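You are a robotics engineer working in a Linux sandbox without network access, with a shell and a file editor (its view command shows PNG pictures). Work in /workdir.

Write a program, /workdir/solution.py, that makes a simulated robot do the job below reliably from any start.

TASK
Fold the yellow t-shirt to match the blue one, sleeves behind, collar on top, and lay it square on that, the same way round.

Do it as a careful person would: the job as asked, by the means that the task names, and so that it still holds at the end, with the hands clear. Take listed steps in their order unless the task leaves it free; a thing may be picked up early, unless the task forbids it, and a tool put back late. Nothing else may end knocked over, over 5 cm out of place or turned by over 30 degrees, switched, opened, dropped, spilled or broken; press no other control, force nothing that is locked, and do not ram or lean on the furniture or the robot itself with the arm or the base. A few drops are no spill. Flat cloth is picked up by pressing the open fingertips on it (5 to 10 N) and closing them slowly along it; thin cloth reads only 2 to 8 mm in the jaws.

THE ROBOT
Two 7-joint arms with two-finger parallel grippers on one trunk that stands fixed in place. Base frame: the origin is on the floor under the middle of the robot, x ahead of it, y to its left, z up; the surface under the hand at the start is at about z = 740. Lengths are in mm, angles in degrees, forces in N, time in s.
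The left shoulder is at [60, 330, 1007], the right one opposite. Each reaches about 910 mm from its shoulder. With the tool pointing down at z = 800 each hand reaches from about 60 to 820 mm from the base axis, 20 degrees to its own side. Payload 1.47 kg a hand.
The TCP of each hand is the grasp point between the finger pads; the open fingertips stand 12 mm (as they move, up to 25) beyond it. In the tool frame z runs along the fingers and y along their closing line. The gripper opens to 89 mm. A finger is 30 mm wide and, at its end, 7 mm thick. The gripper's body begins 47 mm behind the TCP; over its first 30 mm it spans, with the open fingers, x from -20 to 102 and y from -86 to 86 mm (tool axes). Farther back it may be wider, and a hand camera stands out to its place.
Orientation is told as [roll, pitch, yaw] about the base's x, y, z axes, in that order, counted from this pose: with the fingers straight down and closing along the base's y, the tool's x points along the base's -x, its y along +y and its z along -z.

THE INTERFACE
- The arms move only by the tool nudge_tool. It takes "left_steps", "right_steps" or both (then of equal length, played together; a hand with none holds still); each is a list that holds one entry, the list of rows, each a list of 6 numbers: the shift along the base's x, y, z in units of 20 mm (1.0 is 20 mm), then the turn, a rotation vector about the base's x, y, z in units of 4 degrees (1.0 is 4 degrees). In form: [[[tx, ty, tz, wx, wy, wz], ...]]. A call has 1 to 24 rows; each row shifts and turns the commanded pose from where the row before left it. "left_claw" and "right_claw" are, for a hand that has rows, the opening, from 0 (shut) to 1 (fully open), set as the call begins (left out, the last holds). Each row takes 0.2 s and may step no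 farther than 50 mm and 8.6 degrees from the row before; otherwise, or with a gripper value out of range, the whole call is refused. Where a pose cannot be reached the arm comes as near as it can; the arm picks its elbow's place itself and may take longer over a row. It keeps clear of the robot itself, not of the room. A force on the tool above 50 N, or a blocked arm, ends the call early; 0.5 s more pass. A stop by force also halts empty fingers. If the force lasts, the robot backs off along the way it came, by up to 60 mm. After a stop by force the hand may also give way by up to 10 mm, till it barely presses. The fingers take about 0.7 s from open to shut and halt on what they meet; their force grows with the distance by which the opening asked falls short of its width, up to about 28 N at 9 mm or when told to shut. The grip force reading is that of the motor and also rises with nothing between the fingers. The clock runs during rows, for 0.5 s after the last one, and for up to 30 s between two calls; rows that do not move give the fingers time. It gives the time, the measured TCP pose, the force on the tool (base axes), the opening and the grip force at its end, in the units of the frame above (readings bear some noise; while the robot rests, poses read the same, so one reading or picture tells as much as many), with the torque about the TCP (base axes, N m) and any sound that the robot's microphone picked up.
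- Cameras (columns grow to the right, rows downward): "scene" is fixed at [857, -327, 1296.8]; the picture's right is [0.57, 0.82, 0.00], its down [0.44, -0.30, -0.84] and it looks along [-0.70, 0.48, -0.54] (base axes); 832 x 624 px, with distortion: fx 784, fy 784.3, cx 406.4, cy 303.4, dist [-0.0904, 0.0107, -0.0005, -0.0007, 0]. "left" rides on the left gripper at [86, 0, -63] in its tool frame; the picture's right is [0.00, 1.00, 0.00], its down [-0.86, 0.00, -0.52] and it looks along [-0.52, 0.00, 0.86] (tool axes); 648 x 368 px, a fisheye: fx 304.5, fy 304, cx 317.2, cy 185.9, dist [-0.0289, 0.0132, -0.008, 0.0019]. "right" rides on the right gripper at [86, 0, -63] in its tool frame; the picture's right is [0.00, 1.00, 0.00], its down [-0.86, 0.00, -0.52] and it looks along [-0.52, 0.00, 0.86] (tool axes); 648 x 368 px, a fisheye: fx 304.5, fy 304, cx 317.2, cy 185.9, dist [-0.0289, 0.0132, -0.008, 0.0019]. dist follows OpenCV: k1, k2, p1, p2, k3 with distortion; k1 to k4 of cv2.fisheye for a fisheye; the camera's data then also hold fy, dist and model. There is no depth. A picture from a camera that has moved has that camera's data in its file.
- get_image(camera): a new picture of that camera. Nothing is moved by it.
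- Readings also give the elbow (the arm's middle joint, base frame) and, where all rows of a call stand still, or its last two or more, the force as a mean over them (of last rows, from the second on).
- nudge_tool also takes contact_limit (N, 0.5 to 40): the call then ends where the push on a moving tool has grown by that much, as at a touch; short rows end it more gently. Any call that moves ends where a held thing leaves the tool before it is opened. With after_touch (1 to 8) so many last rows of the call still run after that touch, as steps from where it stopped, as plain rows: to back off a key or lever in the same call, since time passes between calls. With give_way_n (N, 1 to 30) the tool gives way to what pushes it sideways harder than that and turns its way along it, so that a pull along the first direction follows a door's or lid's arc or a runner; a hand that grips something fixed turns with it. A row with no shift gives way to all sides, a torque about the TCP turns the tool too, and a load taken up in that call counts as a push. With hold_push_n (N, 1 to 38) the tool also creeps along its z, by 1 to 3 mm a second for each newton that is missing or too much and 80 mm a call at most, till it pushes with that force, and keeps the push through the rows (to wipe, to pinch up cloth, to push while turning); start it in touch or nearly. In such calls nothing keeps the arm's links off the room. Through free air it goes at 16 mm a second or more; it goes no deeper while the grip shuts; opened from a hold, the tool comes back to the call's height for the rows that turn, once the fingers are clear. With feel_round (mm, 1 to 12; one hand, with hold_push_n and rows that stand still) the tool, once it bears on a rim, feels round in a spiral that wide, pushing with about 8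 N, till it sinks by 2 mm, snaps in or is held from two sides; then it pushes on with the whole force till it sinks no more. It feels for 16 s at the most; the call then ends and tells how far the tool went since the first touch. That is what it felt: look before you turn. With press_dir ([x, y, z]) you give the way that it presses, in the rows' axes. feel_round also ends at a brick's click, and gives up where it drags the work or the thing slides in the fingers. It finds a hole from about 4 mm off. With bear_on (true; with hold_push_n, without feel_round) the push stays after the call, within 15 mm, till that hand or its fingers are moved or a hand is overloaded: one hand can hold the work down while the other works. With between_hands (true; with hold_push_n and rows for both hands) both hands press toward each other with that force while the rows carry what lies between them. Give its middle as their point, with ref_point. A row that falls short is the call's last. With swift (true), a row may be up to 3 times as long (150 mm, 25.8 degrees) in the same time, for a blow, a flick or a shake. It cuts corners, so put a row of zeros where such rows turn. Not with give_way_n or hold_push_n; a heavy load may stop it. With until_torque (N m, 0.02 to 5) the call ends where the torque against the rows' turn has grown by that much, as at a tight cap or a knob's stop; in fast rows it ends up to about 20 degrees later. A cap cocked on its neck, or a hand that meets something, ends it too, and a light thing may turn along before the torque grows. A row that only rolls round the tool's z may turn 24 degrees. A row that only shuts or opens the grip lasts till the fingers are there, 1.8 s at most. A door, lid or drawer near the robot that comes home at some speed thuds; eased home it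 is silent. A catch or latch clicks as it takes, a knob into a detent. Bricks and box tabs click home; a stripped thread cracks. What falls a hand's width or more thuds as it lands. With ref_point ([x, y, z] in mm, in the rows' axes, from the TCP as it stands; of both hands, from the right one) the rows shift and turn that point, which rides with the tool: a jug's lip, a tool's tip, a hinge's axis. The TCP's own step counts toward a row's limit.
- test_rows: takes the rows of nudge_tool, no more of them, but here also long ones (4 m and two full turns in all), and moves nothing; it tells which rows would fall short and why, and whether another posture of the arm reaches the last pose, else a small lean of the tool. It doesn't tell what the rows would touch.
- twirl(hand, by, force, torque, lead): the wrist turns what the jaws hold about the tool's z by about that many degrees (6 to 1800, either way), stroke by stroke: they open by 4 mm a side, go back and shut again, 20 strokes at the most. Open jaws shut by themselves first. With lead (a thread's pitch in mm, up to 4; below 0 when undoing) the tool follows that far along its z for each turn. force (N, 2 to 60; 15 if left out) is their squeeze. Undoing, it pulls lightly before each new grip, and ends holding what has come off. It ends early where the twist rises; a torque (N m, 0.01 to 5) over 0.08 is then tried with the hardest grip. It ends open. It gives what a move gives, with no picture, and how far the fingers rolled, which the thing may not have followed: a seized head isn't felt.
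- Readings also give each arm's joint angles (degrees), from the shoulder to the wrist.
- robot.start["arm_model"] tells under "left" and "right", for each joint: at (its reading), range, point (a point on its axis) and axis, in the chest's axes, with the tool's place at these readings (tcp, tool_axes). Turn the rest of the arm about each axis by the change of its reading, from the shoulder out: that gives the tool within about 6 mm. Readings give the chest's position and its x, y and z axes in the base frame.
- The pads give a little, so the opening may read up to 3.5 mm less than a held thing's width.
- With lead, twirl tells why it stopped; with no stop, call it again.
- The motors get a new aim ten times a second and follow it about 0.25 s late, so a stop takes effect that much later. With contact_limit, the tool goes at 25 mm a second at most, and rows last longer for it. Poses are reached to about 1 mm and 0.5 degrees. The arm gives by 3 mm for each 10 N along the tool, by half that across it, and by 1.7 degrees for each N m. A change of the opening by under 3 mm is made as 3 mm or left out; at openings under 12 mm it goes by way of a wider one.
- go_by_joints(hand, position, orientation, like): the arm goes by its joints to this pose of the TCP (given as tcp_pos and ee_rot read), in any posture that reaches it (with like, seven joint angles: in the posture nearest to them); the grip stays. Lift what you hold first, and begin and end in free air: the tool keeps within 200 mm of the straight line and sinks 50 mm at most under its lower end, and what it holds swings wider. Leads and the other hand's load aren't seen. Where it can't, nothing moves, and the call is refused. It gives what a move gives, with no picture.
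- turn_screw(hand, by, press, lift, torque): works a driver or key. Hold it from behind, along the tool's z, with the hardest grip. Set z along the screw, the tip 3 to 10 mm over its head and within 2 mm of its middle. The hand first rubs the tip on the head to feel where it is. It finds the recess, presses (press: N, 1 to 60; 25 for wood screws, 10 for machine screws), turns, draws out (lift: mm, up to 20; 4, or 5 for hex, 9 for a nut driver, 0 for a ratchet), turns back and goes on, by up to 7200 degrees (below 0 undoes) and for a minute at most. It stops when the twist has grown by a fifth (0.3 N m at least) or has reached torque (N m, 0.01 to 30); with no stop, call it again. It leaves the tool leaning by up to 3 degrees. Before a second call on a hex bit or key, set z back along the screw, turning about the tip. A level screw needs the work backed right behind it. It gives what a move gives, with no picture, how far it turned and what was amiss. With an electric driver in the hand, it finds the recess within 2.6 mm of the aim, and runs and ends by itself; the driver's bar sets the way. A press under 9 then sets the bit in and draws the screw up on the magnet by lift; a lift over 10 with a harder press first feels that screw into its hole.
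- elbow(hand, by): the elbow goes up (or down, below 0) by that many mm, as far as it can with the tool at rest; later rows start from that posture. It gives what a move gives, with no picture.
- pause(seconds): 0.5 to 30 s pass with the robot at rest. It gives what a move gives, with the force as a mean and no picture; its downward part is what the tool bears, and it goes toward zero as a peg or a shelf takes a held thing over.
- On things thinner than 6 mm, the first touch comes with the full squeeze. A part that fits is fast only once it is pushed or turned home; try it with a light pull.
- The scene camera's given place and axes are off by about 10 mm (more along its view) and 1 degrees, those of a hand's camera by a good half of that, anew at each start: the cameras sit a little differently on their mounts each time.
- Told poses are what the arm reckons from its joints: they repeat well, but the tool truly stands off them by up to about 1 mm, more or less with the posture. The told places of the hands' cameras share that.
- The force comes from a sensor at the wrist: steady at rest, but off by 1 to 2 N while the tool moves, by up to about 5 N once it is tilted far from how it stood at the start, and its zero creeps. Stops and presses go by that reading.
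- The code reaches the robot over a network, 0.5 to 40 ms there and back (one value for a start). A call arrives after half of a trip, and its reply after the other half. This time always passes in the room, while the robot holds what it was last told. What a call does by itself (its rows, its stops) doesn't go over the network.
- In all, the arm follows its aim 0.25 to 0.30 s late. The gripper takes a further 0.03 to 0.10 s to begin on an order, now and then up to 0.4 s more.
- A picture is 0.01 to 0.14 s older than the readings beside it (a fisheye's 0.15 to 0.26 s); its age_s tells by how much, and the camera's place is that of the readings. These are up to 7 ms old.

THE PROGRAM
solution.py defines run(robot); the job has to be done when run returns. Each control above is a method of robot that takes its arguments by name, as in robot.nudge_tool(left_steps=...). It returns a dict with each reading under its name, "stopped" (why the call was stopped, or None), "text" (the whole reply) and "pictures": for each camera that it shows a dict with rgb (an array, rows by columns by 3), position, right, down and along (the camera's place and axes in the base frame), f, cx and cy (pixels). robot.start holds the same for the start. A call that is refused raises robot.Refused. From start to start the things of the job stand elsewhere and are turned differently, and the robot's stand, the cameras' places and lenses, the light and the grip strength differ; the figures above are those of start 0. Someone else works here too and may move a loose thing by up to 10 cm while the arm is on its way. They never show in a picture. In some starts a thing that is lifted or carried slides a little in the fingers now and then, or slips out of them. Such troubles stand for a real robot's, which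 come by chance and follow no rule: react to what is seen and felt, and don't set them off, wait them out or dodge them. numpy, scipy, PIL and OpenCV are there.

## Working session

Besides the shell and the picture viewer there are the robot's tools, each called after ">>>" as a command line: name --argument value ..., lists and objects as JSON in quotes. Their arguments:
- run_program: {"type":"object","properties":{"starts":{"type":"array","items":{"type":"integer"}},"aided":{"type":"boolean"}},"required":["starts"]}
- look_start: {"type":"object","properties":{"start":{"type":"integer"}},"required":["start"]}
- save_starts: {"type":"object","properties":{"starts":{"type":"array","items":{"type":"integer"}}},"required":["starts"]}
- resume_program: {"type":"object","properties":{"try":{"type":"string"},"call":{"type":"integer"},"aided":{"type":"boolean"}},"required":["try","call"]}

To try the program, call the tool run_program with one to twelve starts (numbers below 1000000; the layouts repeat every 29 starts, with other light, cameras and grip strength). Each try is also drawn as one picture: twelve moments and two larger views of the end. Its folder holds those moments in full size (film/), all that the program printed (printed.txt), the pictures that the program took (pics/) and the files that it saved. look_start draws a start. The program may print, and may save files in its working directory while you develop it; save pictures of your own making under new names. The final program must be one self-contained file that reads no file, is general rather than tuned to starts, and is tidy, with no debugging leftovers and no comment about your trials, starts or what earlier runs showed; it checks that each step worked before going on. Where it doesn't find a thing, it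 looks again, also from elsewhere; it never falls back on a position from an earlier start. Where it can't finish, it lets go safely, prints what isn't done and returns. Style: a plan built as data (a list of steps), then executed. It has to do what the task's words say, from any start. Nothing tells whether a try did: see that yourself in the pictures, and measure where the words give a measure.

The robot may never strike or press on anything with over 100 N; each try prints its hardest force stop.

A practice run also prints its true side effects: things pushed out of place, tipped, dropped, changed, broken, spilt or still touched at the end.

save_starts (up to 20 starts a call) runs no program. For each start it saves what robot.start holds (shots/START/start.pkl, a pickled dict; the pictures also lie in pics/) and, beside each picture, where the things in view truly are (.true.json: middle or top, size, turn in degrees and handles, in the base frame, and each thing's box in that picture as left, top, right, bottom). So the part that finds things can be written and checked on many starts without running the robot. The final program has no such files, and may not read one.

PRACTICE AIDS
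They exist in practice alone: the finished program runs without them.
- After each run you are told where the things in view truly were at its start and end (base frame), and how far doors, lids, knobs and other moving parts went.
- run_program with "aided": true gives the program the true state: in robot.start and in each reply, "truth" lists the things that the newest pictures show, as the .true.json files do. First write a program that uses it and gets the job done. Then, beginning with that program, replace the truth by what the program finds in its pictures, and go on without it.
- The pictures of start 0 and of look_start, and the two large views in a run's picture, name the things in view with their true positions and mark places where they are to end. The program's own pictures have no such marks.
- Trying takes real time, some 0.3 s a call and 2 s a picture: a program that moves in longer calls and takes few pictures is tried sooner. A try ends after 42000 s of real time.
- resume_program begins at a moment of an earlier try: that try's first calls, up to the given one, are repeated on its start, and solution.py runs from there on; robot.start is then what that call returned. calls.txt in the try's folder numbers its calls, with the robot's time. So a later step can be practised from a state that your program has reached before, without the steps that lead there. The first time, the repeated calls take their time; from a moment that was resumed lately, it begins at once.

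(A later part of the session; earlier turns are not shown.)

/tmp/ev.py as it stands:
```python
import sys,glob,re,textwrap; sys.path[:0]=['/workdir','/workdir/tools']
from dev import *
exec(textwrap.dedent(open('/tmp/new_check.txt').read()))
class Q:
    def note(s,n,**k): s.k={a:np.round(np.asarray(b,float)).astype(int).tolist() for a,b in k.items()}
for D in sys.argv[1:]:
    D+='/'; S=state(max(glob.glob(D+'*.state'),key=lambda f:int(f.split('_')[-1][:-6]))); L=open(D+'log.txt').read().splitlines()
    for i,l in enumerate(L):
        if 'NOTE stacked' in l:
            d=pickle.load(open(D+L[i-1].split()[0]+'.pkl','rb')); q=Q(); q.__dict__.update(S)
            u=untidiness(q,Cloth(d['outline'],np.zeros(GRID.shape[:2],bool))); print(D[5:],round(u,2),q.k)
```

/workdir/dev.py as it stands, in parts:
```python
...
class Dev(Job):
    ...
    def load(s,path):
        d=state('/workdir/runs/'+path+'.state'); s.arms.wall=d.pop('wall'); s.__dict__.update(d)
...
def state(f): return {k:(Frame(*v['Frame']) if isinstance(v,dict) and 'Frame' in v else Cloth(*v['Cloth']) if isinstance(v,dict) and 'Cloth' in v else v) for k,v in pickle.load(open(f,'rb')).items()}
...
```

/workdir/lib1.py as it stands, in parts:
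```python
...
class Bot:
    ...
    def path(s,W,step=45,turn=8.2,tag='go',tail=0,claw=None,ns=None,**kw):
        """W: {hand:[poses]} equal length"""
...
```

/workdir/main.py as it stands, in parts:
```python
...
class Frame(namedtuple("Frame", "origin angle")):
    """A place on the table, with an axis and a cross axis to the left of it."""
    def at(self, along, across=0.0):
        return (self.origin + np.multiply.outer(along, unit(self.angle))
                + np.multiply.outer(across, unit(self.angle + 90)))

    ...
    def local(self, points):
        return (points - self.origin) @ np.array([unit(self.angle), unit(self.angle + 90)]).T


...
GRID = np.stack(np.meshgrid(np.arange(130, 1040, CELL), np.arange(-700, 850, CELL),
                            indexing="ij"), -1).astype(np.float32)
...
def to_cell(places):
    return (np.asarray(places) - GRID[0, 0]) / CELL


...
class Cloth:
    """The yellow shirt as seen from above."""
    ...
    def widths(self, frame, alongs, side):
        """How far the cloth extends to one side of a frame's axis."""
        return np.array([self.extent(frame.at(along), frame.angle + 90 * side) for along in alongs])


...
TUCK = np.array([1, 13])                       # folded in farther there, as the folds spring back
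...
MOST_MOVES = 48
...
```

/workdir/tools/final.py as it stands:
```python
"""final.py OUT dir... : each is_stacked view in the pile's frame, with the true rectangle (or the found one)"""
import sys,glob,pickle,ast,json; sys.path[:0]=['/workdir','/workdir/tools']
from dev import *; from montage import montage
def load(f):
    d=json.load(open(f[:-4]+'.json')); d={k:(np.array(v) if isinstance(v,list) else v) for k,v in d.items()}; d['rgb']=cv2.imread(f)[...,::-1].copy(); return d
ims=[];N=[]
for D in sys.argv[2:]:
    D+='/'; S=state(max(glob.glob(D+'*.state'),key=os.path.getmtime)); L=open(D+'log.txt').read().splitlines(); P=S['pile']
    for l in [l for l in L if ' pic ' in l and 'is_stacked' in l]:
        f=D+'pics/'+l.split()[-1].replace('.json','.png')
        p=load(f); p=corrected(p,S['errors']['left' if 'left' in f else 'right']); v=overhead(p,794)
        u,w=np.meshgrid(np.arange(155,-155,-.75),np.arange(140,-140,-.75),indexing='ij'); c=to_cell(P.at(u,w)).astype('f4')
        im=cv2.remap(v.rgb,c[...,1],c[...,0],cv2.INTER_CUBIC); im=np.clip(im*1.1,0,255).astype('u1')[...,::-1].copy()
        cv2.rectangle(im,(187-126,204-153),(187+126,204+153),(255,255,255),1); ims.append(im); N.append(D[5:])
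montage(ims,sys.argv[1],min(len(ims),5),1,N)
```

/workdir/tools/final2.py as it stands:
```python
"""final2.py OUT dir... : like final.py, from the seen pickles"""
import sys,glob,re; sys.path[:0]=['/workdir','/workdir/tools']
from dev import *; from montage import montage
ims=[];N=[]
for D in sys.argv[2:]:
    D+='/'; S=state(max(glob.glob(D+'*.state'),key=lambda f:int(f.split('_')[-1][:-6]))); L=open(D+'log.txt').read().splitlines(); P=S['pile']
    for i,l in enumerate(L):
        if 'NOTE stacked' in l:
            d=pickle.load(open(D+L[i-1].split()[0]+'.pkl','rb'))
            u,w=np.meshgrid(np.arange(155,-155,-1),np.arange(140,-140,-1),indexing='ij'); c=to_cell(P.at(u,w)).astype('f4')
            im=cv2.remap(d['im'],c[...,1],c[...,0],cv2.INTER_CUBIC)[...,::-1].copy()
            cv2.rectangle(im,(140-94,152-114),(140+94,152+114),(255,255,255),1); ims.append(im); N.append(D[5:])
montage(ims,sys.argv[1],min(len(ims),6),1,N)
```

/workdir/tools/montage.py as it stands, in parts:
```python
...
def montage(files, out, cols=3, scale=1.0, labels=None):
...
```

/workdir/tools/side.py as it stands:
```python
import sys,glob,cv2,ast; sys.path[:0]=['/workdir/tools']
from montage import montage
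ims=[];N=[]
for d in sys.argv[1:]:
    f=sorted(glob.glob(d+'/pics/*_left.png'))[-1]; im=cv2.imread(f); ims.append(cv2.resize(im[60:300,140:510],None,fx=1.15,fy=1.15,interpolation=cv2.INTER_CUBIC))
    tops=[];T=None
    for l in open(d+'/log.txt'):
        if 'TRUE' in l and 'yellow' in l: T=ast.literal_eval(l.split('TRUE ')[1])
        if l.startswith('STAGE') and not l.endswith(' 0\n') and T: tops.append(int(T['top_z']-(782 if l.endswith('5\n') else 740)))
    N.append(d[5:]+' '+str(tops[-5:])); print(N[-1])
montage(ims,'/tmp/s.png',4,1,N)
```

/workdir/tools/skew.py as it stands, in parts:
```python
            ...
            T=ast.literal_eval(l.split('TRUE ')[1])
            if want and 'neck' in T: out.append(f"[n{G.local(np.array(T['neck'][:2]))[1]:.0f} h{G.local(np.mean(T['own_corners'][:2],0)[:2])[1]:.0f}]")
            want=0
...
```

```bash
cd /workdir && python3 tools/final2.py /tmp/f.png runs/045*; python3 /tmp/ev.py runs/045*; python3 tools/story.py /tmp/st.png 8 0.55 runs/045_start149; grep "NOTE" runs/045_start149/log.txt | awk '{print NR": "$0}' | cut -c1-200
```

```text
045_start145/ 0.5 {'edges': [[-5, 4], [1, 4]], 'size': [-4, 8], 'jutting': 6, 'taper': 17, 'turn': 0}
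045_start146/ 0.76 {'edges': [[1, 3], [-1, 0]], 'size': [0, 3], 'jutting': 5, 'taper': 26, 'turn': -1}
045_start148/ 0.59 {'edges': [[3, -4], [2, 4]], 'size': [5, 0], 'jutting': 6, 'taper': 20, 'turn': -1}
045_start149/ 1.24 {'edges': [[-4, 20], [-8, 6]], 'size': [-12, 26], 'jutting': 5, 'taper': 28, 'turn': 6}
045_start150/ 0.47 {'edges': [[0, -3], [-10, 2]], 'size': [-9, -1], 'jutting': 4, 'taper': 16, 'turn': -1}
045_start151/ 1.09 {'edges': [[-1, 23], [-3, 0]], 'size': [-4, 22], 'jutting': 6, 'taper': 30, 'turn': 5}
045_start151/ 0.69 {'edges': [[1, -6], [-15, 6]], 'size': [-14, 0], 'jutting': 2, 'taper': 16, 'turn': -3}
045_start152/ 0.65 {'edges': [[1, -2], [-9, 11]], 'size': [-8, 10], 'jutting': 4, 'taper': 22, 'turn': -3}
045_start153/ 0.62 {'edges': [[0, 7], [-6, -1]], 'size': [-5, 6], 'jutting': 3, 'taper': 21, 'turn': 3}
045_start154/ 0.88 {'edges': [[-18, 8], [4, -7]], 'size': [-14, 1], 'jutting': 2, 'taper': 16, 'turn': 2}
045_start156/ 0.47 {'edges': [[3, -5], [-10, 3]], 'size': [-6, -2], 'jutting': 5, 'taper': 15, 'turn': -1}
045_start163/ 0.8 {'edges': [[-10, 1], [2, 2]], 'size': [-8, 3], 'jutting': 1, 'taper': 17, 'turn': -6}
045_start164/ 0.74 {'edges': [[-2, 6], [-5, -5]], 'size': [-7, 2], 'jutting': 3, 'taper': 25, 'turn': -1}
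1:    NOTE spread frame=[835.0, 352.0]@173.0 collar=26 side=18 sleeves=[212, 158] end=[379, 391, 390]
2:    NOTE spread frame=[668.0, 307.0]@167.8 collar=22 side=85 sleeves=[153, 137] end=[367, 333, 307]
3:    NOTE spread frame=[411.0, 490.0]@-37.9 collar=9 side=14 sleeves=[191, 187] end=[413, 413, 404]
4:    NOTE spread frame=[371.0, 462.0]@-28.5 collar=15 side=9 sleeves=[192, 190] end=[417, 422, 410]
5:    NOTE folded frame=[366.0, 457.0]@-27.2 left=[95, 94, 88, 85, 81, 78, 74, 63] right=[169, 182, 174, 154, 155, 153, 151, 139] collar=14 worst=14 end=426
6:    NOTE folded frame=[375.0, 468.0]@-30.9 left=[85, 87, 83, 83, 82, 80, 76, 61] right=[111, 99, 83, 79, 70, 78, 79, 78] collar=14 worst=25 end=414
7:    NOTE folded frame=[338.0, 397.0]@-6.9 left=[111, 134, 116, 88, 67, 42, 18, 0] right=[52, 60, 68, 86, 106, 132, 153, 107] collar=28 worst=66 end=383
8:    NOTE spread frame=[256.0, 307.0]@10.6 collar=131 side=105 sleeves=[80, 164] end=[288, 322, 312]
9:    NOTE spread frame=[887.0, 514.0]@-139.6 collar=50 side=56 sleeves=[81, 137] end=[307, 388, 407]
10:    NOTE spread frame=[658.0, 144.0]@128.7 collar=73 side=134 sleeves=[92, 78] end=[372, 340, 0]
11:    NOTE spread frame=[905.0, 516.0]@-140.1 collar=40 side=58 sleeves=[84, 128] end=[298, 391, 423]
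12:    NOTE spread frame=[556.0, 521.0]@-100.7 collar=55 side=122 sleeves=[100, 106] end=[0, 310, 357]
13:    NOTE spread frame=[904.0, 570.0]@-132.6 collar=26 side=67 sleeves=[93, 112] end=[334, 396, 433]
14:    NOTE spread frame=[672.0, 169.0]@133.6 collar=65 side=124 sleeves=[113, 77] end=[369, 334, 249]
15:    NOTE spread frame=[901.0, 555.0]@-134.8 collar=31 side=63 sleeves=[92, 93] end=[338, 395, 433]
16:    NOTE spread frame=[651.0, 541.0]@-111.0 collar=20 side=76 sleeves=[105, 82] end=[333, 370, 0]
17:    NOTE spread frame=[588.0, 639.0]@-122.4 collar=20 side=87 sleeves=[75, 127] end=[109, 426, 343]
18:    NOTE spread frame=[668.0, 564.0]@-132.6 collar=21 side=53 sleeves=[218, 202] end=[349, 411, 380]
19:    NOTE spread frame=[565.0, 680.0]@-99.6 collar=31 side=27 sleeves=[141, 123] end=[408, 371, 395]
20:    NOTE spread frame=[841.0, 334.0]@164.8 collar=19 side=65 sleeves=[229, 210] end=[335, 413, 407]
21:    NOTE spread frame=[538.0, 671.0]@-95.5 collar=19 side=57 sleeves=[170, 117] end=[399, 400, 361]
22:    NOTE spread frame=[750.0, 187.0]@132.6 collar=22 side=28 sleeves=[200, 234] end=[421, 418, 374]
23:    NOTE spread frame=[637.0, 122.0]@72.7 collar=26 side=66 sleeves=[136, 94] end=[421, 385, 351]
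24:    NOTE spread frame=[482.0, 250.0]@69.9 collar=23 side=7 sleeves=[190, 251] end=[391, 385, 391]
25:    NOTE spread frame=[804.0, 255.0]@144.3 collar=28 side=10 sleeves=[222, 235] end=[382, 374, 375]
26:    NOTE spread frame=[399.0, 556.0]@-72.2 collar=38 side=60 sleeves=[116, 121] end=[339, 356, 364]
27:    NOTE spread frame=[371.0, 472.0]@-30.7 collar=11 side=10 sleeves=[185, 200] end=[430, 424, 413]
28:    NOTE folded frame=[362.0, 459.0]@-26.3 left=[101, 94, 87, 85, 82, 78, 76, 68] right=[154, 190, 188, 159, 157, 154, 153, 149] collar=12 worst=16 end=427
29:    NOTE folded frame=[366.0, 470.0]@-29.1 left=[94, 88, 83, 83, 82, 80, 79, 70] right=[108, 101, 93, 86, 81, 79, 78, 76] collar=11 worst=22 end=428
30:    NOTE folded frame=[337.0, 397.0]@-5.3 left=[127, 143, 115, 88, 65, 42, 19, 0] right=[50, 65, 78, 95, 110, 134, 152, 125] collar=30 worst=65 end=384
31:    NOTE spread frame=[651.0, 229.0]@146.6 collar=122 side=132 sleeves=[111, 69] end=[319, 308, 261]
32:    NOTE spread frame=[387.0, 281.0]@52.0 collar=12 side=33 sleeves=[142, 149] end=[400, 419, 391]
33:    NOTE spread frame=[666.0, 558.0]@-130.2 collar=7 side=50 sleeves=[237, 244] end=[355, 420, 425]
34:    NOTE spread frame=[571.0, 156.0]@115.0 collar=68 side=95 sleeves=[117, 50] end=[459, 348, 293]
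35:    NOTE spread frame=[518.0, 703.0]@-97.5 collar=66 side=102 sleeves=[101, 61] end=[378, 382, 0]
36:    NOTE spread frame=[494.0, 674.0]@-90.5 collar=60 side=31 sleeves=[176, 102] end=[343, 401, 416]
37:    NOTE spread frame=[354.0, 442.0]@-25.8 collar=12 side=6 sleeves=[183, 219] end=[417, 430, 429]
38:    NOTE spread frame=[478.0, 541.0]@-87.1 collar=41 side=64 sleeves=[193, 130] end=[336, 362, 372]
39:    NOTE spread frame=[348.0, 401.0]@-23.9 collar=11 side=12 sleeves=[214, 185] end=[408, 433, 428]
40:    NOTE folded frame=[349.0, 394.0]@-21.2 left=[102, 94, 89, 83, 78, 81, 77, 69] right=[176, 174, 160, 152, 153, 154, 156, 149] collar=8 worst=14 end=432
41:    NOTE folded frame=[351.0, 399.0]@-23.8 left=[102, 95, 92, 88, 88, 89, 85, 78] right=[97, 95, 94, 96, 92, 87, 83, 77] collar=8 worst=14 end=434
42:    NOTE packet frame=[446.0, 356.0]@-20.8 size=[214, 197] local=[104, 0] fold=[207, 210, 208] widths=[[101, 100, 98, 92], [99, 100, 97, 98]] hem=[2, 6, -1]
43:    NOTE stacked edges=[[-4, 18], [-8, 8]] size=[-12, 26] jutting=5 taper=29 turn=6
44:    NOTE packet frame=[571.0, 17.0]@-25.3 size=[218, 203] local=[355, -260] fold=[470, 460, 459] widths=[[0, 0, 0, 0], [0, 0, 0, 0]] hem=[100, 100, 100]
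45:    NOTE spread frame=[624.0, 248.0]@135.9 collar=85 side=88 sleeves=[142, 47] end=[349, 333, 304]
46:    NOTE spread frame=[609.0, 242.0]@130.8 collar=78 side=96 sleeves=[149, 47] end=[329, 337, 294]
47:    NOTE spread frame=[854.0, 537.0]@-128.3 collar=17 side=69 sleeves=[84, 97] end=[0, 395, 430]
48:    NOTE spread frame=[681.0, 140.0]@137.6 collar=64 side=126 sleeves=[95, 35] end=[351, 356, 257]
49:    NOTE spread frame=[520.0, 691.0]@-95.7 collar=29 side=34 sleeves=[133, 92] end=[402, 376, 411]
50:    NOTE spread frame=[400.0, 538.0]@-41.7 collar=28 side=43 sleeves=[179, 173] end=[368, 358, 348]
51:    NOTE spread frame=[401.0, 468.0]@-33.9 collar=14 side=17 sleeves=[184, 235] end=[426, 406, 381]
```

View /tmp/f.png

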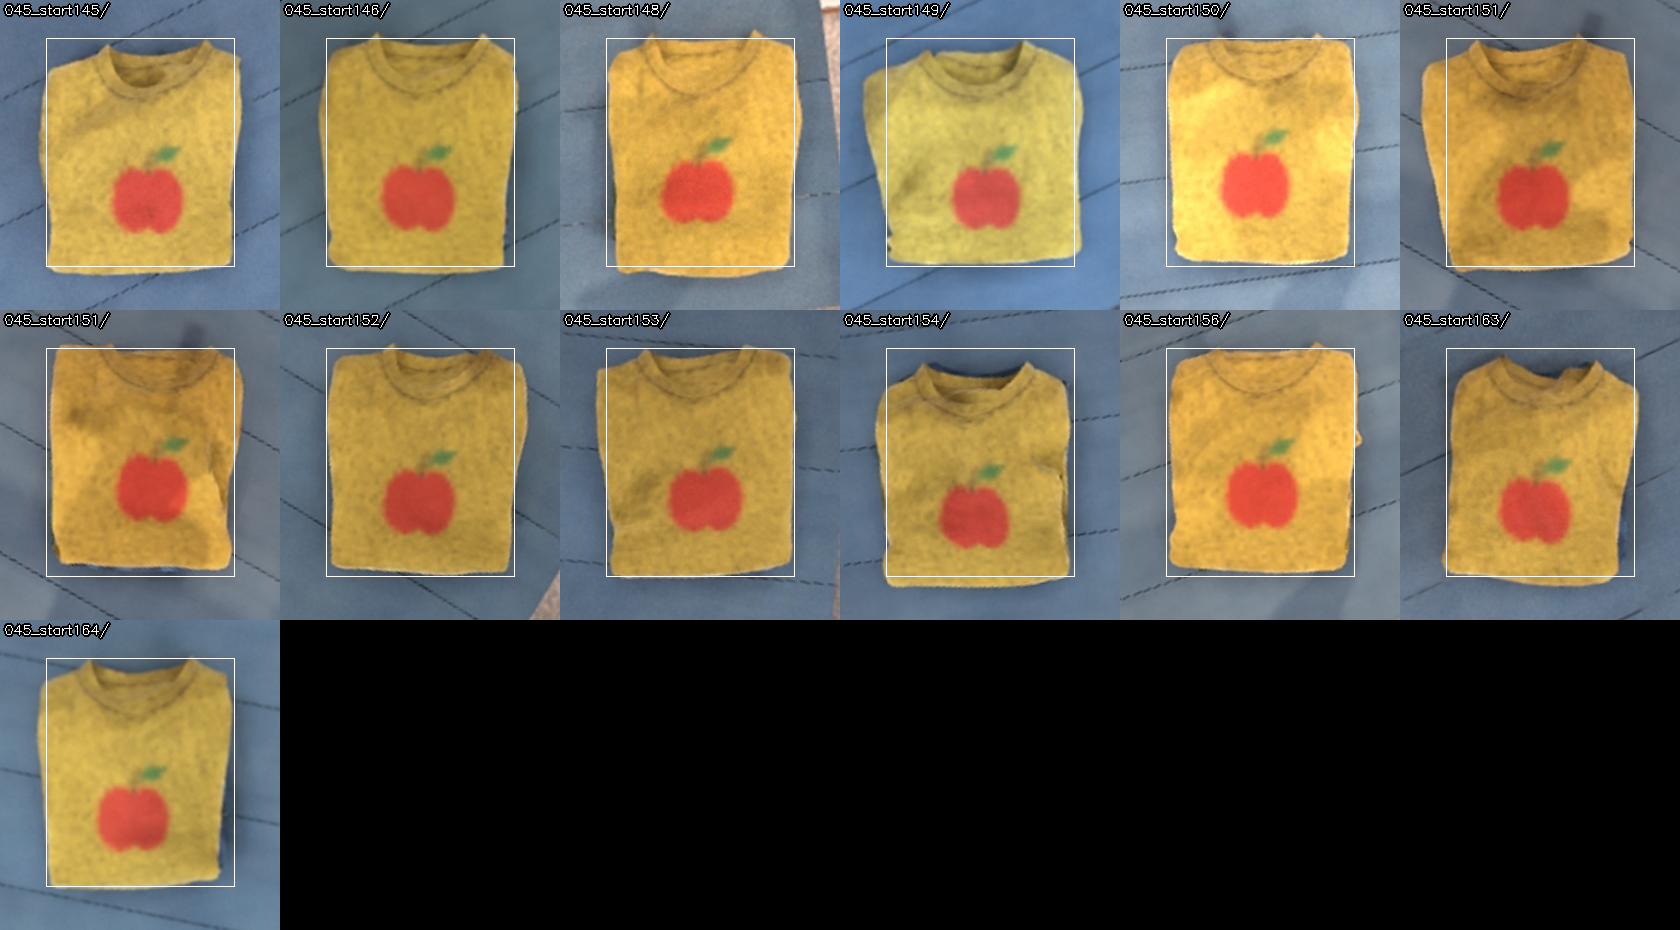

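View /tmp/st.png

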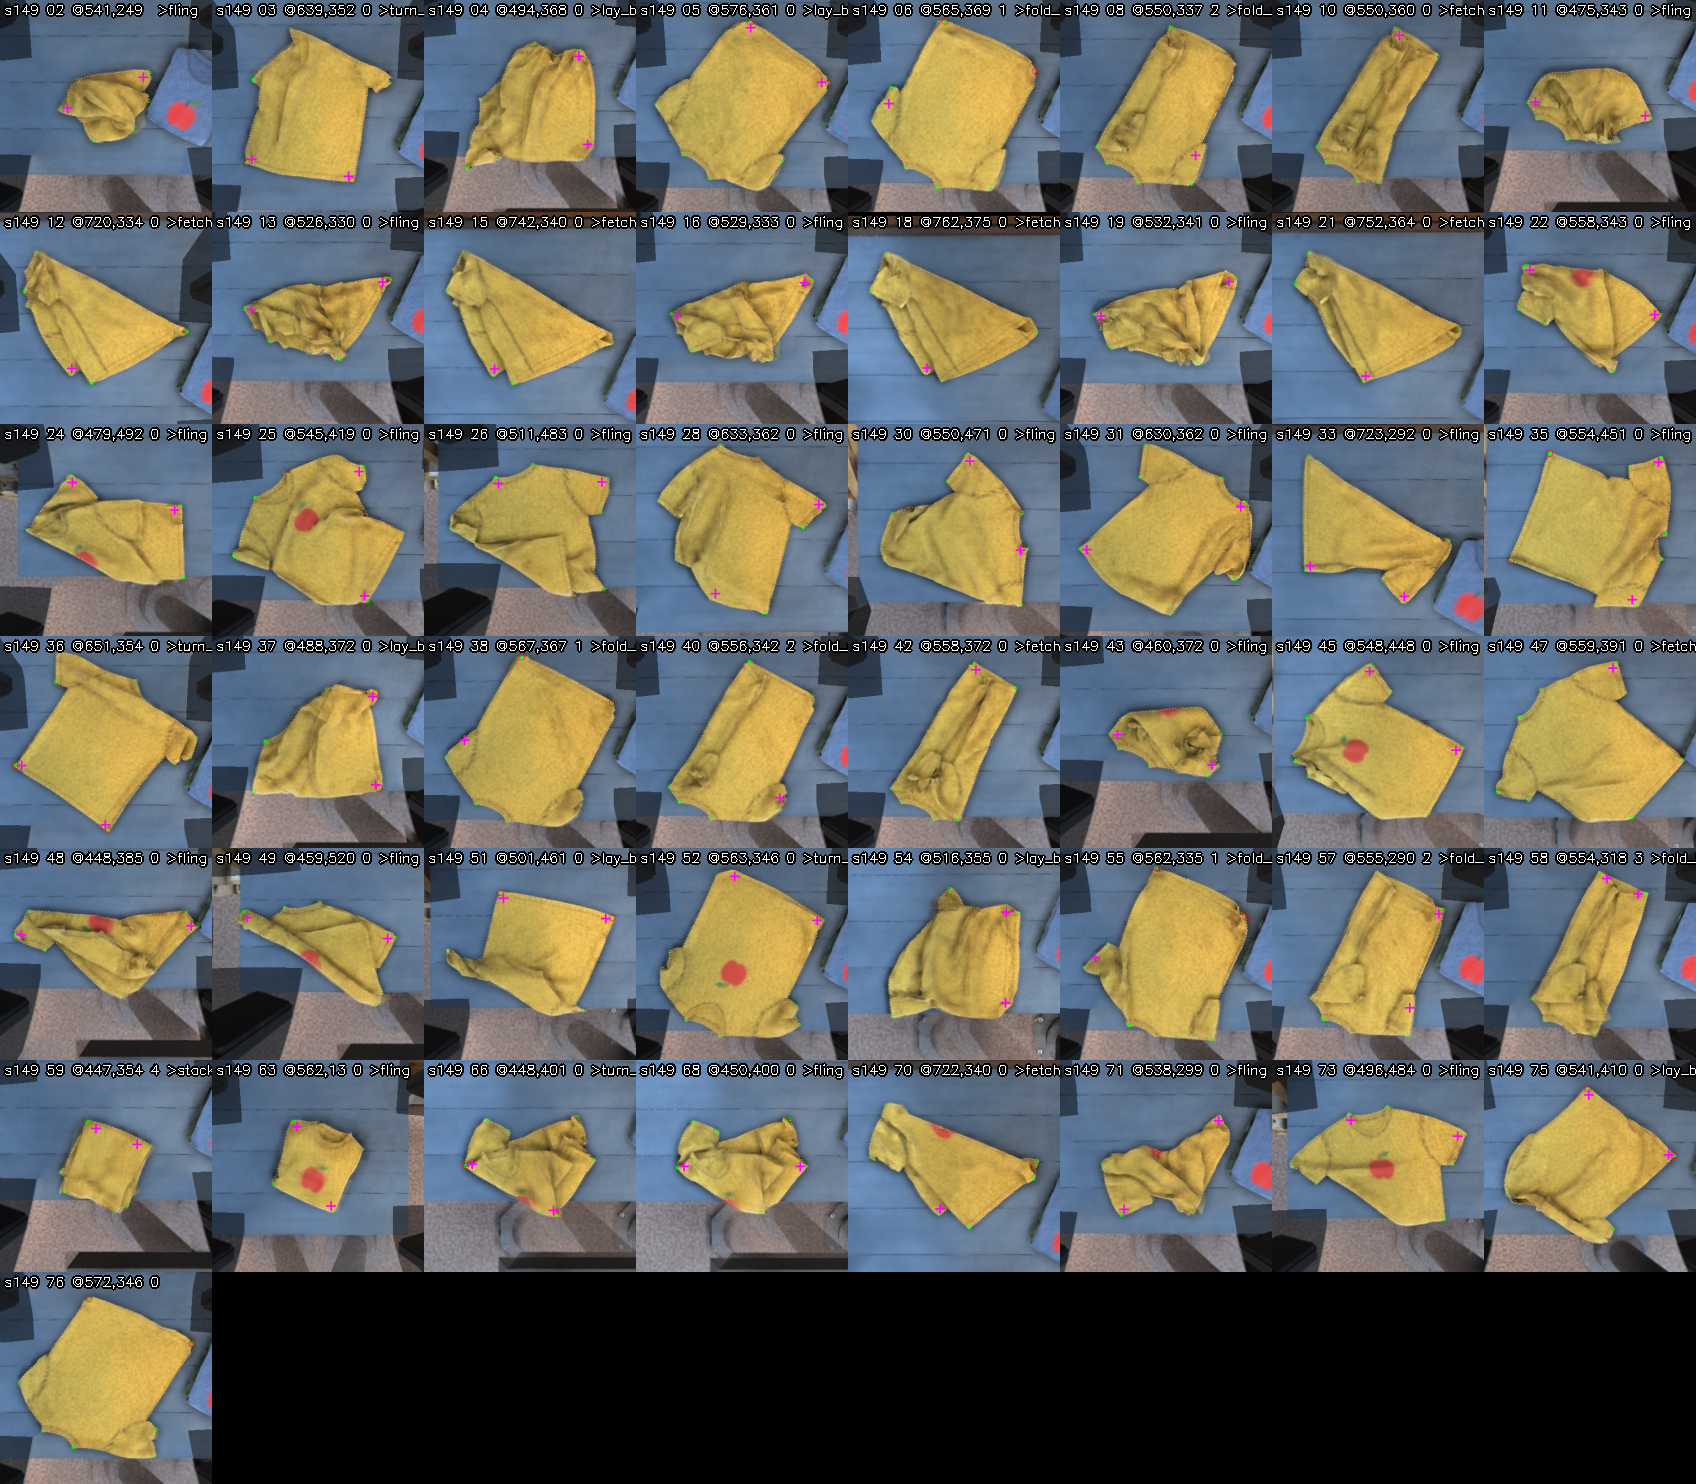

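```bash
cd /workdir && python3 tools/story.py /tmp/st.png 8 0.55 runs/045_start151; grep "NOTE\|^table" runs/045_start151/log.txt | awk '{print NR": "$0}' | cut -c1-200 | grep -v "collar=[0-9][0-9]* side=[3-9][0-9]"
```

```text
1: table 350.5 989.5 533.0 pile [ 636. -194.] 31 [221.14444062 175.94135258] work Frame(origin=array([360.5, 160. ]), angle=-5)
2:    NOTE spread frame=[818.0, 252.0]@-164.7 collar=26 side=12 sleeves=[201, 155] end=[381, 382, 379]
4:    NOTE spread frame=[359.0, 166.0]@-6.1 collar=7 side=9 sleeves=[217, 193] end=[430, 429, 421]
5:    NOTE folded frame=[360.0, 168.0]@-5.6 left=[93, 86, 85, 85, 84, 81, 77, 73] right=[158, 190, 184, 158, 158, 156, 155, 155] collar=10 worst=10 end=432
6:    NOTE folded frame=[362.0, 164.0]@-6.0 left=[96, 89, 89, 88, 87, 86, 84, 82] right=[96, 97, 93, 92, 90, 86, 82, 77] collar=7 worst=11 end=434
7:    NOTE packet frame=[475.0, 152.0]@-5.5 size=[211, 193] local=[114, 0] fold=[219, 218, 216] widths=[[96, 98, 96, 92], [95, 100, 96, 92]] hem=[10, 16, 13]
8:    NOTE stacked edges=[[-1, 21], [-4, 1]] size=[-6, 22] jutting=6 taper=27 turn=4
9:    NOTE packet frame=[632.0, -185.0]@30.5 size=[228, 201] local=[305, -318] fold=[170, 158, 160] widths=[[92, 102, 103, 55], [100, 102, 100, 77]] hem=[-52, -57, -57]
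15:    NOTE spread frame=[805.0, 73.0]@110.9 collar=56 side=132 sleeves=[131, 76] end=[386, 329, 117]
20:    NOTE spread frame=[392.0, 101.0]@2.9 collar=13 side=20 sleeves=[188, 178] end=[392, 399, 403]
21:    NOTE spread frame=[392.0, 94.0]@5.2 collar=10 side=21 sleeves=[191, 181] end=[390, 400, 412]
22:    NOTE spread frame=[378.0, 113.0]@1.6 collar=10 side=23 sleeves=[192, 190] end=[394, 405, 412]
26:    NOTE spread frame=[571.0, -14.0]@100.2 collar=15 side=6 sleeves=[217, 221] end=[400, 419, 419]
29:    NOTE spread frame=[358.0, 163.0]@-6.9 collar=8 side=8 sleeves=[194, 201] end=[425, 432, 421]
30:    NOTE folded frame=[360.0, 168.0]@-6.3 left=[91, 88, 83, 84, 86, 83, 77, 70] right=[176, 204, 194, 163, 160, 158, 157, 148] collar=8 worst=9 end=434
31:    NOTE folded frame=[362.0, 165.0]@-7.0 left=[90, 89, 84, 86, 87, 83, 78, 75] right=[81, 84, 84, 87, 85, 82, 79, 73] collar=9 worst=10 end=433
32:    NOTE packet frame=[472.0, 155.0]@-5.5 size=[214, 174] local=[110, 3] fold=[217, 216, 214] widths=[[89, 88, 86, 85], [87, 86, 87, 86]] hem=[10, 15, 13]
33:    NOTE stacked edges=[[1, -6], [-15, 6]] size=[-14, 0] jutting=2 taper=16 turn=-3
```

View /tmp/st.png

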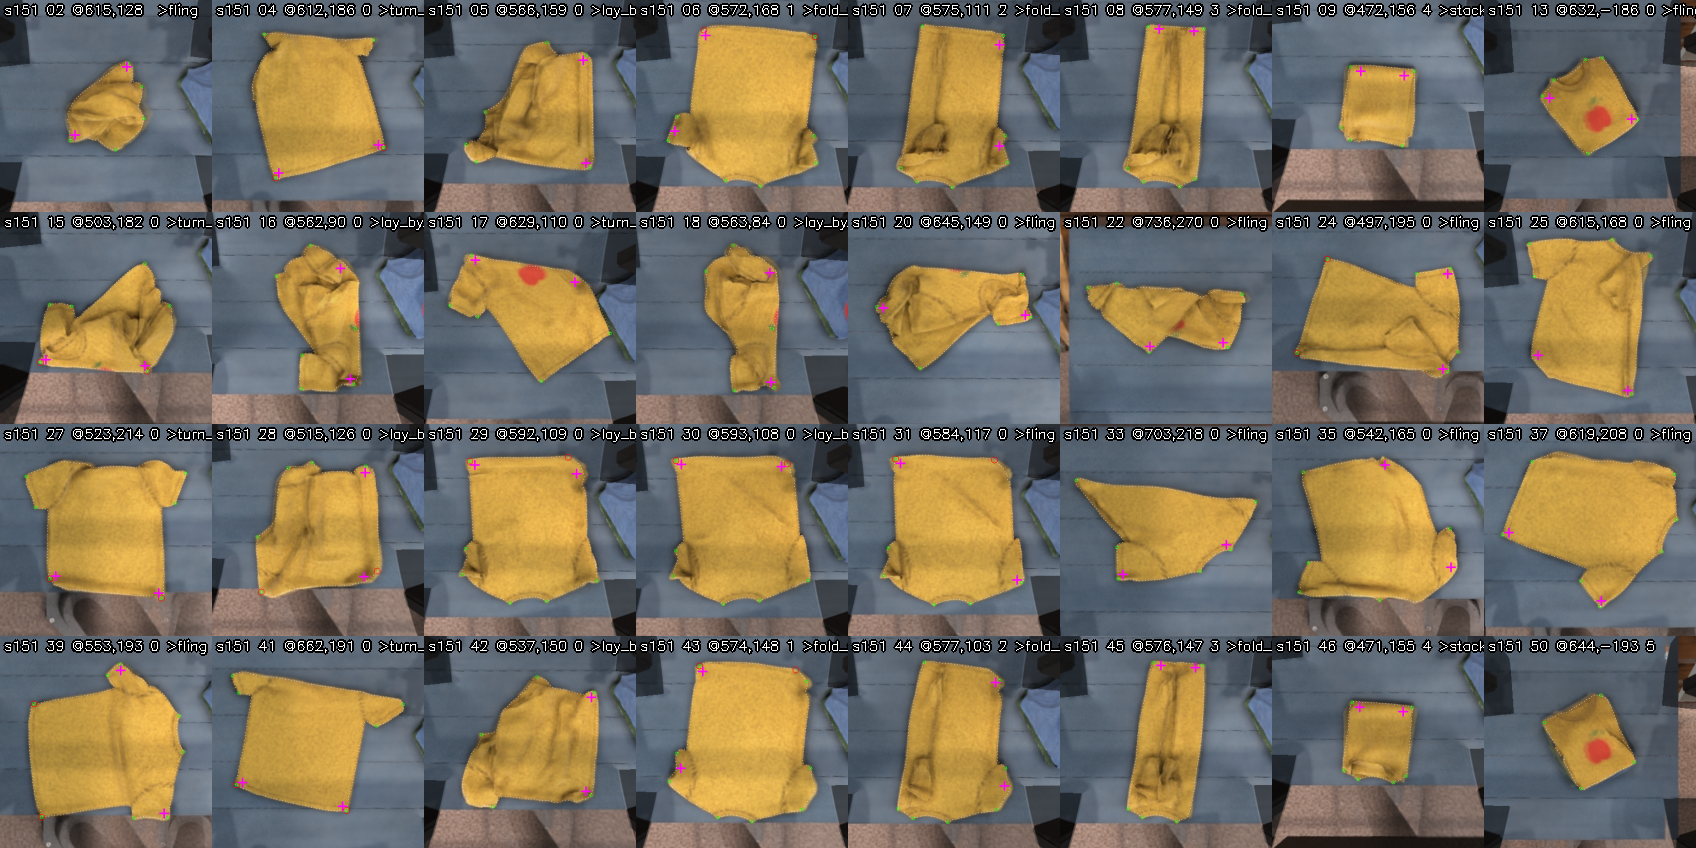

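```bash
cd /workdir
cp /tmp/ev.py tools/ev.py
sed 's/out.append(f"\[n{G.local(np.array(T\[.neck.\]\[:2\]))\[1\]:.0f} h.*$/out.append("["+R([*G.local(np.array(T["neck"][:2])),T["neck"][2]-782])+"]")/' tools/skew.py > /tmp/sk2.py; python3 /tmp/sk2.py runs/044* | sed 's/dang.*hem [^ ]* [^ ]* //'; for d in runs/044* runs/045*; do echo $d $(grep "NOTE folded" $d/log.txt | sed -n 2p | sed 's/.*left=/L/; s/collar.*//'); done
```

```text
044_118 [12,17,59] [33,16,43] [31,16,-18] [203,18,-1] w5.2/5.2 grip 1,1 final neck None turn=3
044_126 [11,9,70] [26,5,49] [30,6,-10] [180,16,1] w7.6/6.3 grip -1,0 final neck 98,15 turn=4
044_128 [2,4,66] [30,-1,47] [31,1,-13] [198,4,1] w5.3/6.5 grip 0,0 final neck 107,2 turn=2
044_129 [-4,-4,66] [21,-5,45] [28,-9,-5] [191,-18,4] w6.3/6.3 grip 0,0 final neck 106,-15 turn=0
044_131 [-8,-16,67] [16,-21,48] [30,-23,-10] [190,-17,1] w7.2/6.4 grip 1,-1 final neck 107,-17 turn=-5
044_132 [2,-10,70] [31,-13,51] [29,-12,-7] [192,-13,1] w8.5/7.1 grip 0,-1 final neck 104,-7 turn=-1
044_133 [7,-15,60] [17,-20,43] [28,-23,-16] [193,-20,1] w6.1/7.5 grip 2,1 final neck 108,-23 turn=-2
044_136 [4,8,68] [42,1,51] [31,4,-11] [194,10,1] w7.9/6.5 grip 0,0 final neck 108,4 turn=1
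044_139 [13,1,63] [16,1,43] [31,-1,-16] [194,4,1] w7.2/6.5 grip 0,0 final neck None turn=2
044_140 [3,-9,71] [26,-13,52] [63,-14,-10] [186,-8,1] w8.2/6.5 grip -1,0 final neck 91,-16 turn=-3
044_143 [10,10,70] [10,4,47] [30,7,-9] [186,14,1] w7.3/6.6 grip 1,0 final neck None turn=4
044_144 [10,-27,66] [37,-24,51] [32,-25,-11] [199,-35,1] w6.0/6.4 grip 1,0 final neck 110,-36 turn=-3
runs/044_start118 L[93, 93, 92, 91, 86, 82, 81, 80] right=[95, 93, 92, 91, 88, 83, 79, 75]
runs/044_start126 L[93, 90, 86, 86, 84, 83, 80, 80] right=[80, 84, 84, 86, 86, 84, 80, 74]
runs/044_start128 L[88, 88, 85, 86, 87, 84, 79, 78] right=[90, 87, 86, 86, 85, 83, 82, 74]
runs/044_start129 L[88, 89, 87, 88, 87, 85, 82, 78] right=[85, 86, 85, 85, 86, 84, 81, 77]
runs/044_start131 L[91, 89, 86, 85, 85, 82, 80, 77] right=[90, 86, 84, 84, 84, 82, 79, 75]
runs/044_start132 L[88, 87, 85, 83, 84, 81, 77, 74] right=[88, 86, 85, 84, 83, 82, 78, 74]
runs/044_start133 L[84, 87, 84, 82, 81, 79, 75, 72] right=[84, 82, 77, 78, 77, 77, 77, 75]
runs/044_start136 L[89, 88, 87, 87, 87, 85, 81, 81] right=[85, 85, 85, 86, 85, 84, 81, 78]
runs/044_start139 L[94, 94, 91, 89, 87, 84, 78, 78] right=[85, 88, 87, 87, 86, 83, 80, 73]
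runs/044_start140 L[85, 84, 85, 84, 86, 84, 80, 81] right=[87, 84, 84, 85, 84, 82, 80, 76]
runs/044_start143 L[89, 87, 88, 89, 89, 88, 82, 75] right=[85, 87, 86, 85, 86, 83, 81, 78]
runs/044_start144 L[89, 92, 88, 86, 87, 82, 78, 77] right=[81, 83, 82, 84, 83, 83, 79, 71]
runs/045_start145 L[90, 88, 86, 86, 86, 85, 82, 78] right=[88, 85, 85, 86, 86, 84, 81, 76]
runs/045_start146 L[87, 88, 86, 85, 85, 83, 80, 78] right=[86, 84, 84, 83, 84, 83, 81, 78]
runs/045_start148 L[86, 86, 86, 85, 84, 84, 82, 75] right=[89, 87, 86, 85, 86, 85, 84, 73]
runs/045_start149 L[85, 87, 83, 83, 82, 80, 76, 61] right=[111, 99, 83, 79, 70, 78, 79, 78]
runs/045_start150 L[85, 86, 85, 85, 84, 83, 81, 78] right=[83, 83, 83, 86, 86, 84, 79, 77]
runs/045_start151 L[96, 89, 89, 88, 87, 86, 84, 82] right=[96, 97, 93, 92, 90, 86, 82, 77]
runs/045_start152 L[88, 90, 87, 88, 85, 85, 84, 83] right=[87, 88, 86, 86, 86, 84, 80, 74]
runs/045_start153 L[92, 91, 89, 89, 87, 83, 77, 76] right=[81, 85, 84, 84, 83, 82, 78, 73]
runs/045_start154 L[87, 90, 89, 90, 89, 86, 86, 81] right=[94, 91, 89, 88, 88, 86, 83, 79]
runs/045_start156 L[89, 89, 88, 88, 86, 84, 78, 75] right=[85, 82, 82, 84, 85, 84, 81, 72]
runs/045_start163 L[88, 85, 83, 83, 86, 83, 81, 76] right=[95, 93, 91, 90, 88, 84, 80, 75]
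runs/045_start164 L[91, 90, 85, 86, 84, 83, 80, 74] right=[87, 85, 85, 84, 84, 82, 79, 76]
```

```bash
cd /workdir && cat > tools/callno.py <<'E'
"""callno.py dir : real call number (after the rest) of each survey of a replayed/dev log"""
import sys
D=sys.argv[1]; C=[int(l.split()[0]) for l in open(D+'/calls.txt') if 'get_image' in l]; L=open(D+'/log.txt').read().splitlines()
k=len(C)-sum(' pic ' in l for l in L); n=0
for l in L:
    if ' pic ' in l: last=C[k]+2; k+=1
    if 'pic fold_side/survey' in l and 'right' in l: print(f'(mid {last})',end=' ')
    if l.startswith('STAGE'): print(f's{l.split()[-1]}_{n}:{last}',end=' '); n+=1
print()
E
python3 tools/callno.py runs/045_start149; python3 tools/callno.py runs/045_start151
cat > /tmp/mid.py <<'E'
import sys,re; sys.path[:0]=['/workdir','/workdir/tools']
from dev import *; from montage import montage
ims=[];N=[]
for D in sys.argv[1:]:
    L=open(D+'/log.txt').read().splitlines(); F=None; want=0
    for l in L:
        m=re.search(r'NOTE (?:spread|folded) frame=\[(.*?), (.*?)\]@(\S+)',l)
        if m: F=Frame(np.array([float(m[1]),float(m[2])]),float(m[3]))
        if 'pic fold_side/survey' in l: want=2
        m=re.match(r'\s+(seen\d+)',l)
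        if m and want:
            want-=1; d=pickle.load(open(D+'/'+m[1]+'.pkl','rb'))
            u,w=np.meshgrid(np.arange(450,-20,-1),np.arange(215,-215,-1),indexing='ij'); c=to_cell(F.at(u,w)).astype('f4')
            im=cv2.remap(d['im'],c[...,1],c[...,0],cv2.INTER_CUBIC)[...,0].astype('f4'); md=np.median(im[80:400,170:260]); im=cv2.cvtColor(np.clip((im/md-1)*300+150,0,255).astype('u1'),cv2.COLOR_GRAY2BGR)
            for s in (100,135): cv2.line(im,(0,450-s),(12,450-s),(0,255,255)); cv2.line(im,(418,450-s),(430,450-s),(0,255,255))
            for a in (-88,88): cv2.line(im,(215+a,430),(215+a,470),(0,255,255))
            ims.append(im); N.append(D[9:]+' '+m[1])
montage(ims,'/tmp/a.png',6,.68,N)
E
python3 /tmp/mid.py runs/045_start149 runs/044_start133 runs/044_start118
```

```text
s0_0:55 s0_1:77 s0_2:99 s1_3:121 s2_4:152 s0_5:182 s0_6:201 s0_7:224 s0_8:243 s0_9:273 s0_10:293 s0_11:323 s0_12:342 s0_13:372 s0_14:392 s0_15:422 s0_16:445 s0_17:468 s0_18:498 s0_19:530 s0_20:553 s0_21:583 s0_22:613 s0_23:637 s0_24:660 s1_25:682 s2_26:713 s0_27:743 s0_28:763 s0_29:792 s0_30:822 s0_31:842 s0_32:870 s0_33:900 s0_34:922 s0_35:952 s1_36:974 s2_37:1005 s3_38:1021 s4_39:1036 s0_40:1069 s0_41:1108 s0_42:1134 s0_43:1164 s0_44:1183 s0_45:1214 s0_46:1244 s0_47:1266 
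s0_0:63 s0_1:85 s1_2:107 s2_3:124 s3_4:140 s4_5:155 s0_6:188 s0_7:219 s0_8:240 s0_9:262 s0_10:283 s0_11:311 s0_12:341 s0_13:371 s0_14:395 s0_15:425 s0_16:447 s0_17:469 s0_18:491 s0_19:513 s0_20:543 s0_21:573 s0_22:604 s0_23:635 s0_24:666 s0_25:687 s1_26:709 s2_27:725 s3_28:741 s4_29:756 s5_30:789 
```

View /tmp/a.png

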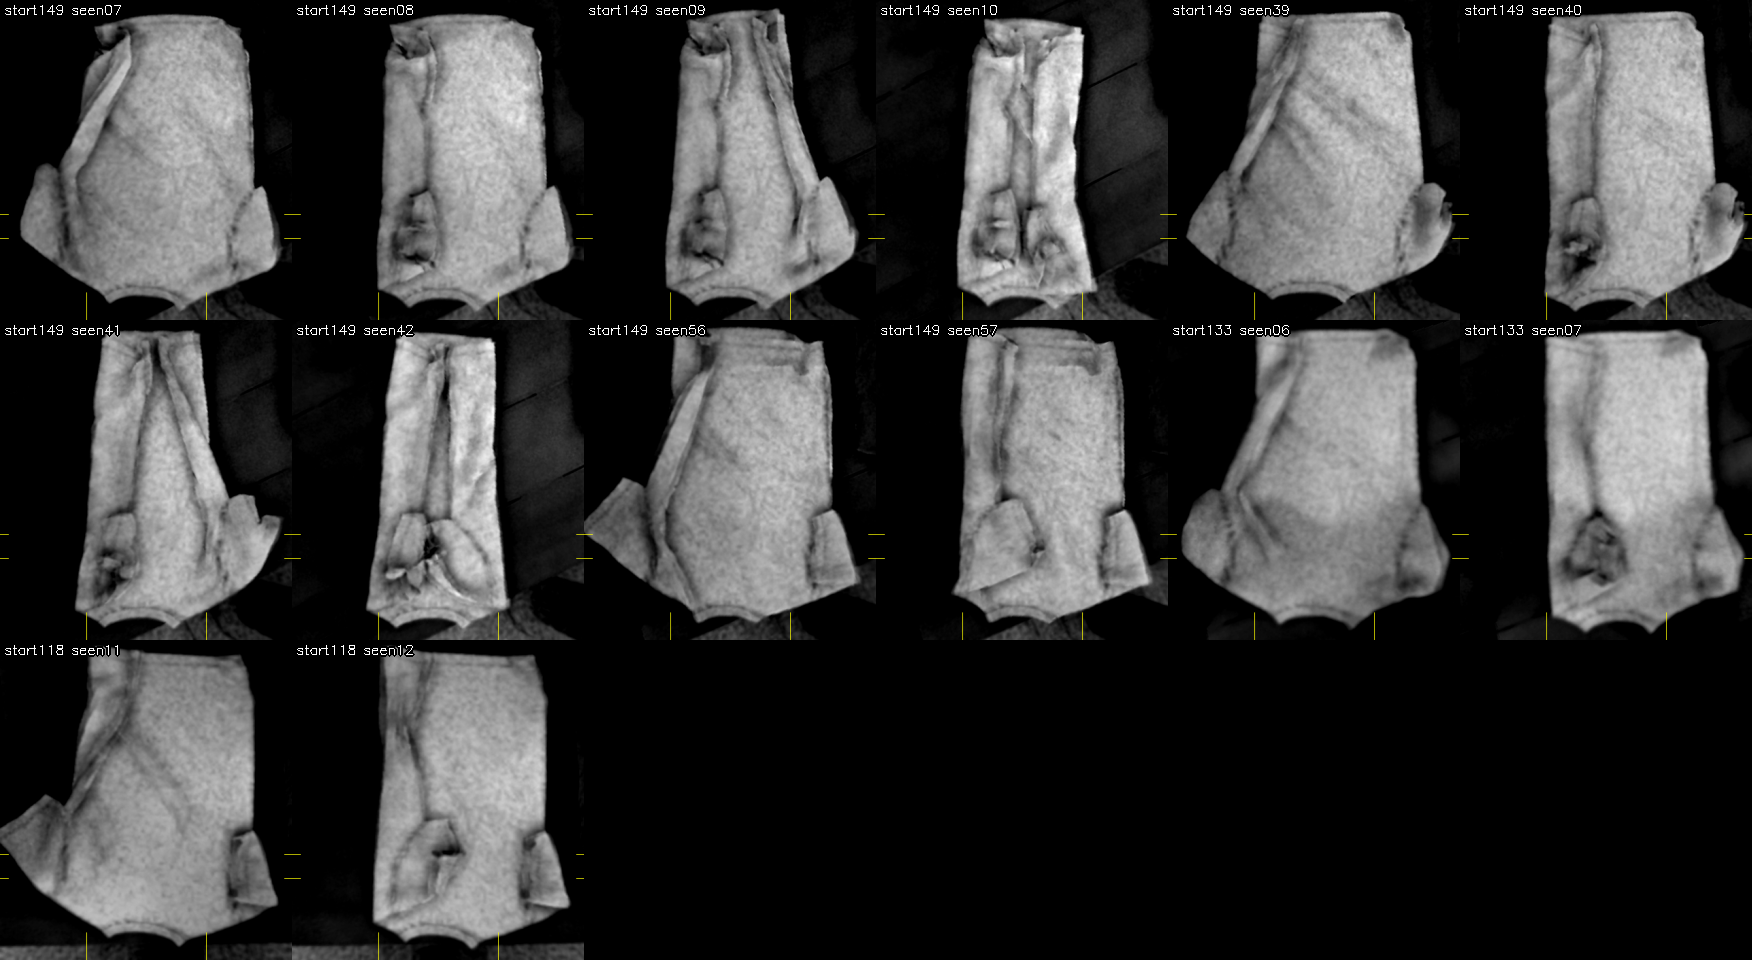

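```bash
cd /workdir && cat > /tmp/mid2.py <<'E'
import sys,re,ast; sys.path[:0]=['/workdir','/workdir/tools']
from dev import *
def mid(c,F,side):
    a=np.arange(40,260,4.); w=c.widths(F,a,side); return np.average(a,weights=np.maximum(w-w.max()+25,0)),np.average(a,weights=np.maximum(w-158,0)+1e-6), a[np.argmax(w>150)]
for D in sys.argv[1:]:
    L=open(D+'/log.txt').read().splitlines(); F=None; want=0; T=None; Tp=None
    if '038' in D: S=state('runs/026_start91/s1_2.state'); F=S['shirt']; prev=S['cloth']; side=1
    for l in L:
        m=re.search(r'NOTE (spread|folded) frame=\[(.*?), (.*?)\]@(\S+)',l)
        if m: F=Frame(np.array([float(m[2]),float(m[3])]),float(m[4])); side=1 if m[1]=='spread' else -1
        if 'pic fold_side/survey' in l or '038' in D and ' pic ' in l and '#15' in l: want=1
        if 'TRUE' in l and 'yellow' in l: T=ast.literal_eval(l.split('TRUE ')[1])
        m=re.match(r'\s+(seen\d+)',l)
        if m:
            d=pickle.load(open(D+'/'+m[1]+'.pkl','rb')); c=Cloth(d['outline'],np.zeros(GRID.shape[:2],bool))
            if want: print(D,m[1],side,np.round(mid(prev,F,side)),np.round(mid(c,F,side)),np.round(np.subtract(mid(c,F,side),mid(prev,F,side))),Tp and [np.round(F.local(np.array(t['own_corners'][3][:2]))) for t in(Tp,T)])
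            want=0; prev=c; Tp=T
E
python3 /tmp/mid2.py runs/038_start91 runs/045_start149 runs/044_start133 runs/044_start118
```

```text
runs/038_start91 seen01 1 [124. 125.  52.] [148. 147.  76.] [24. 21. 24.] None
runs/045_start149 seen07 1 [121. 121.  52.] [134. 135.  76.] [12. 13. 24.] None
runs/045_start149 seen09 -1 [104. 105.  44.] [103. 102.  56.] [-1. -4. 12.] None
runs/045_start149 seen39 1 [96. 98. 48.] [115. 116.  68.] [20. 18. 20.] None
runs/045_start149 seen41 -1 [122. 120.  48.] [137. 130.  68.] [15. 11. 20.] None
runs/045_start149 seen56 1 [118. 132.  80.] [148. 151.  88.] [30. 19.  8.] None
runs/044_start133 seen06 1 [114. 121.  48.] [135. 136.  68.] [20. 15. 20.] [array([103., 182.]), array([133., 175.])]
runs/044_start118 seen11 1 [126. 131.  60.] [162. 154.  84.] [36. 22. 24.] [array([116., 229.]), array([157., 220.])]
```

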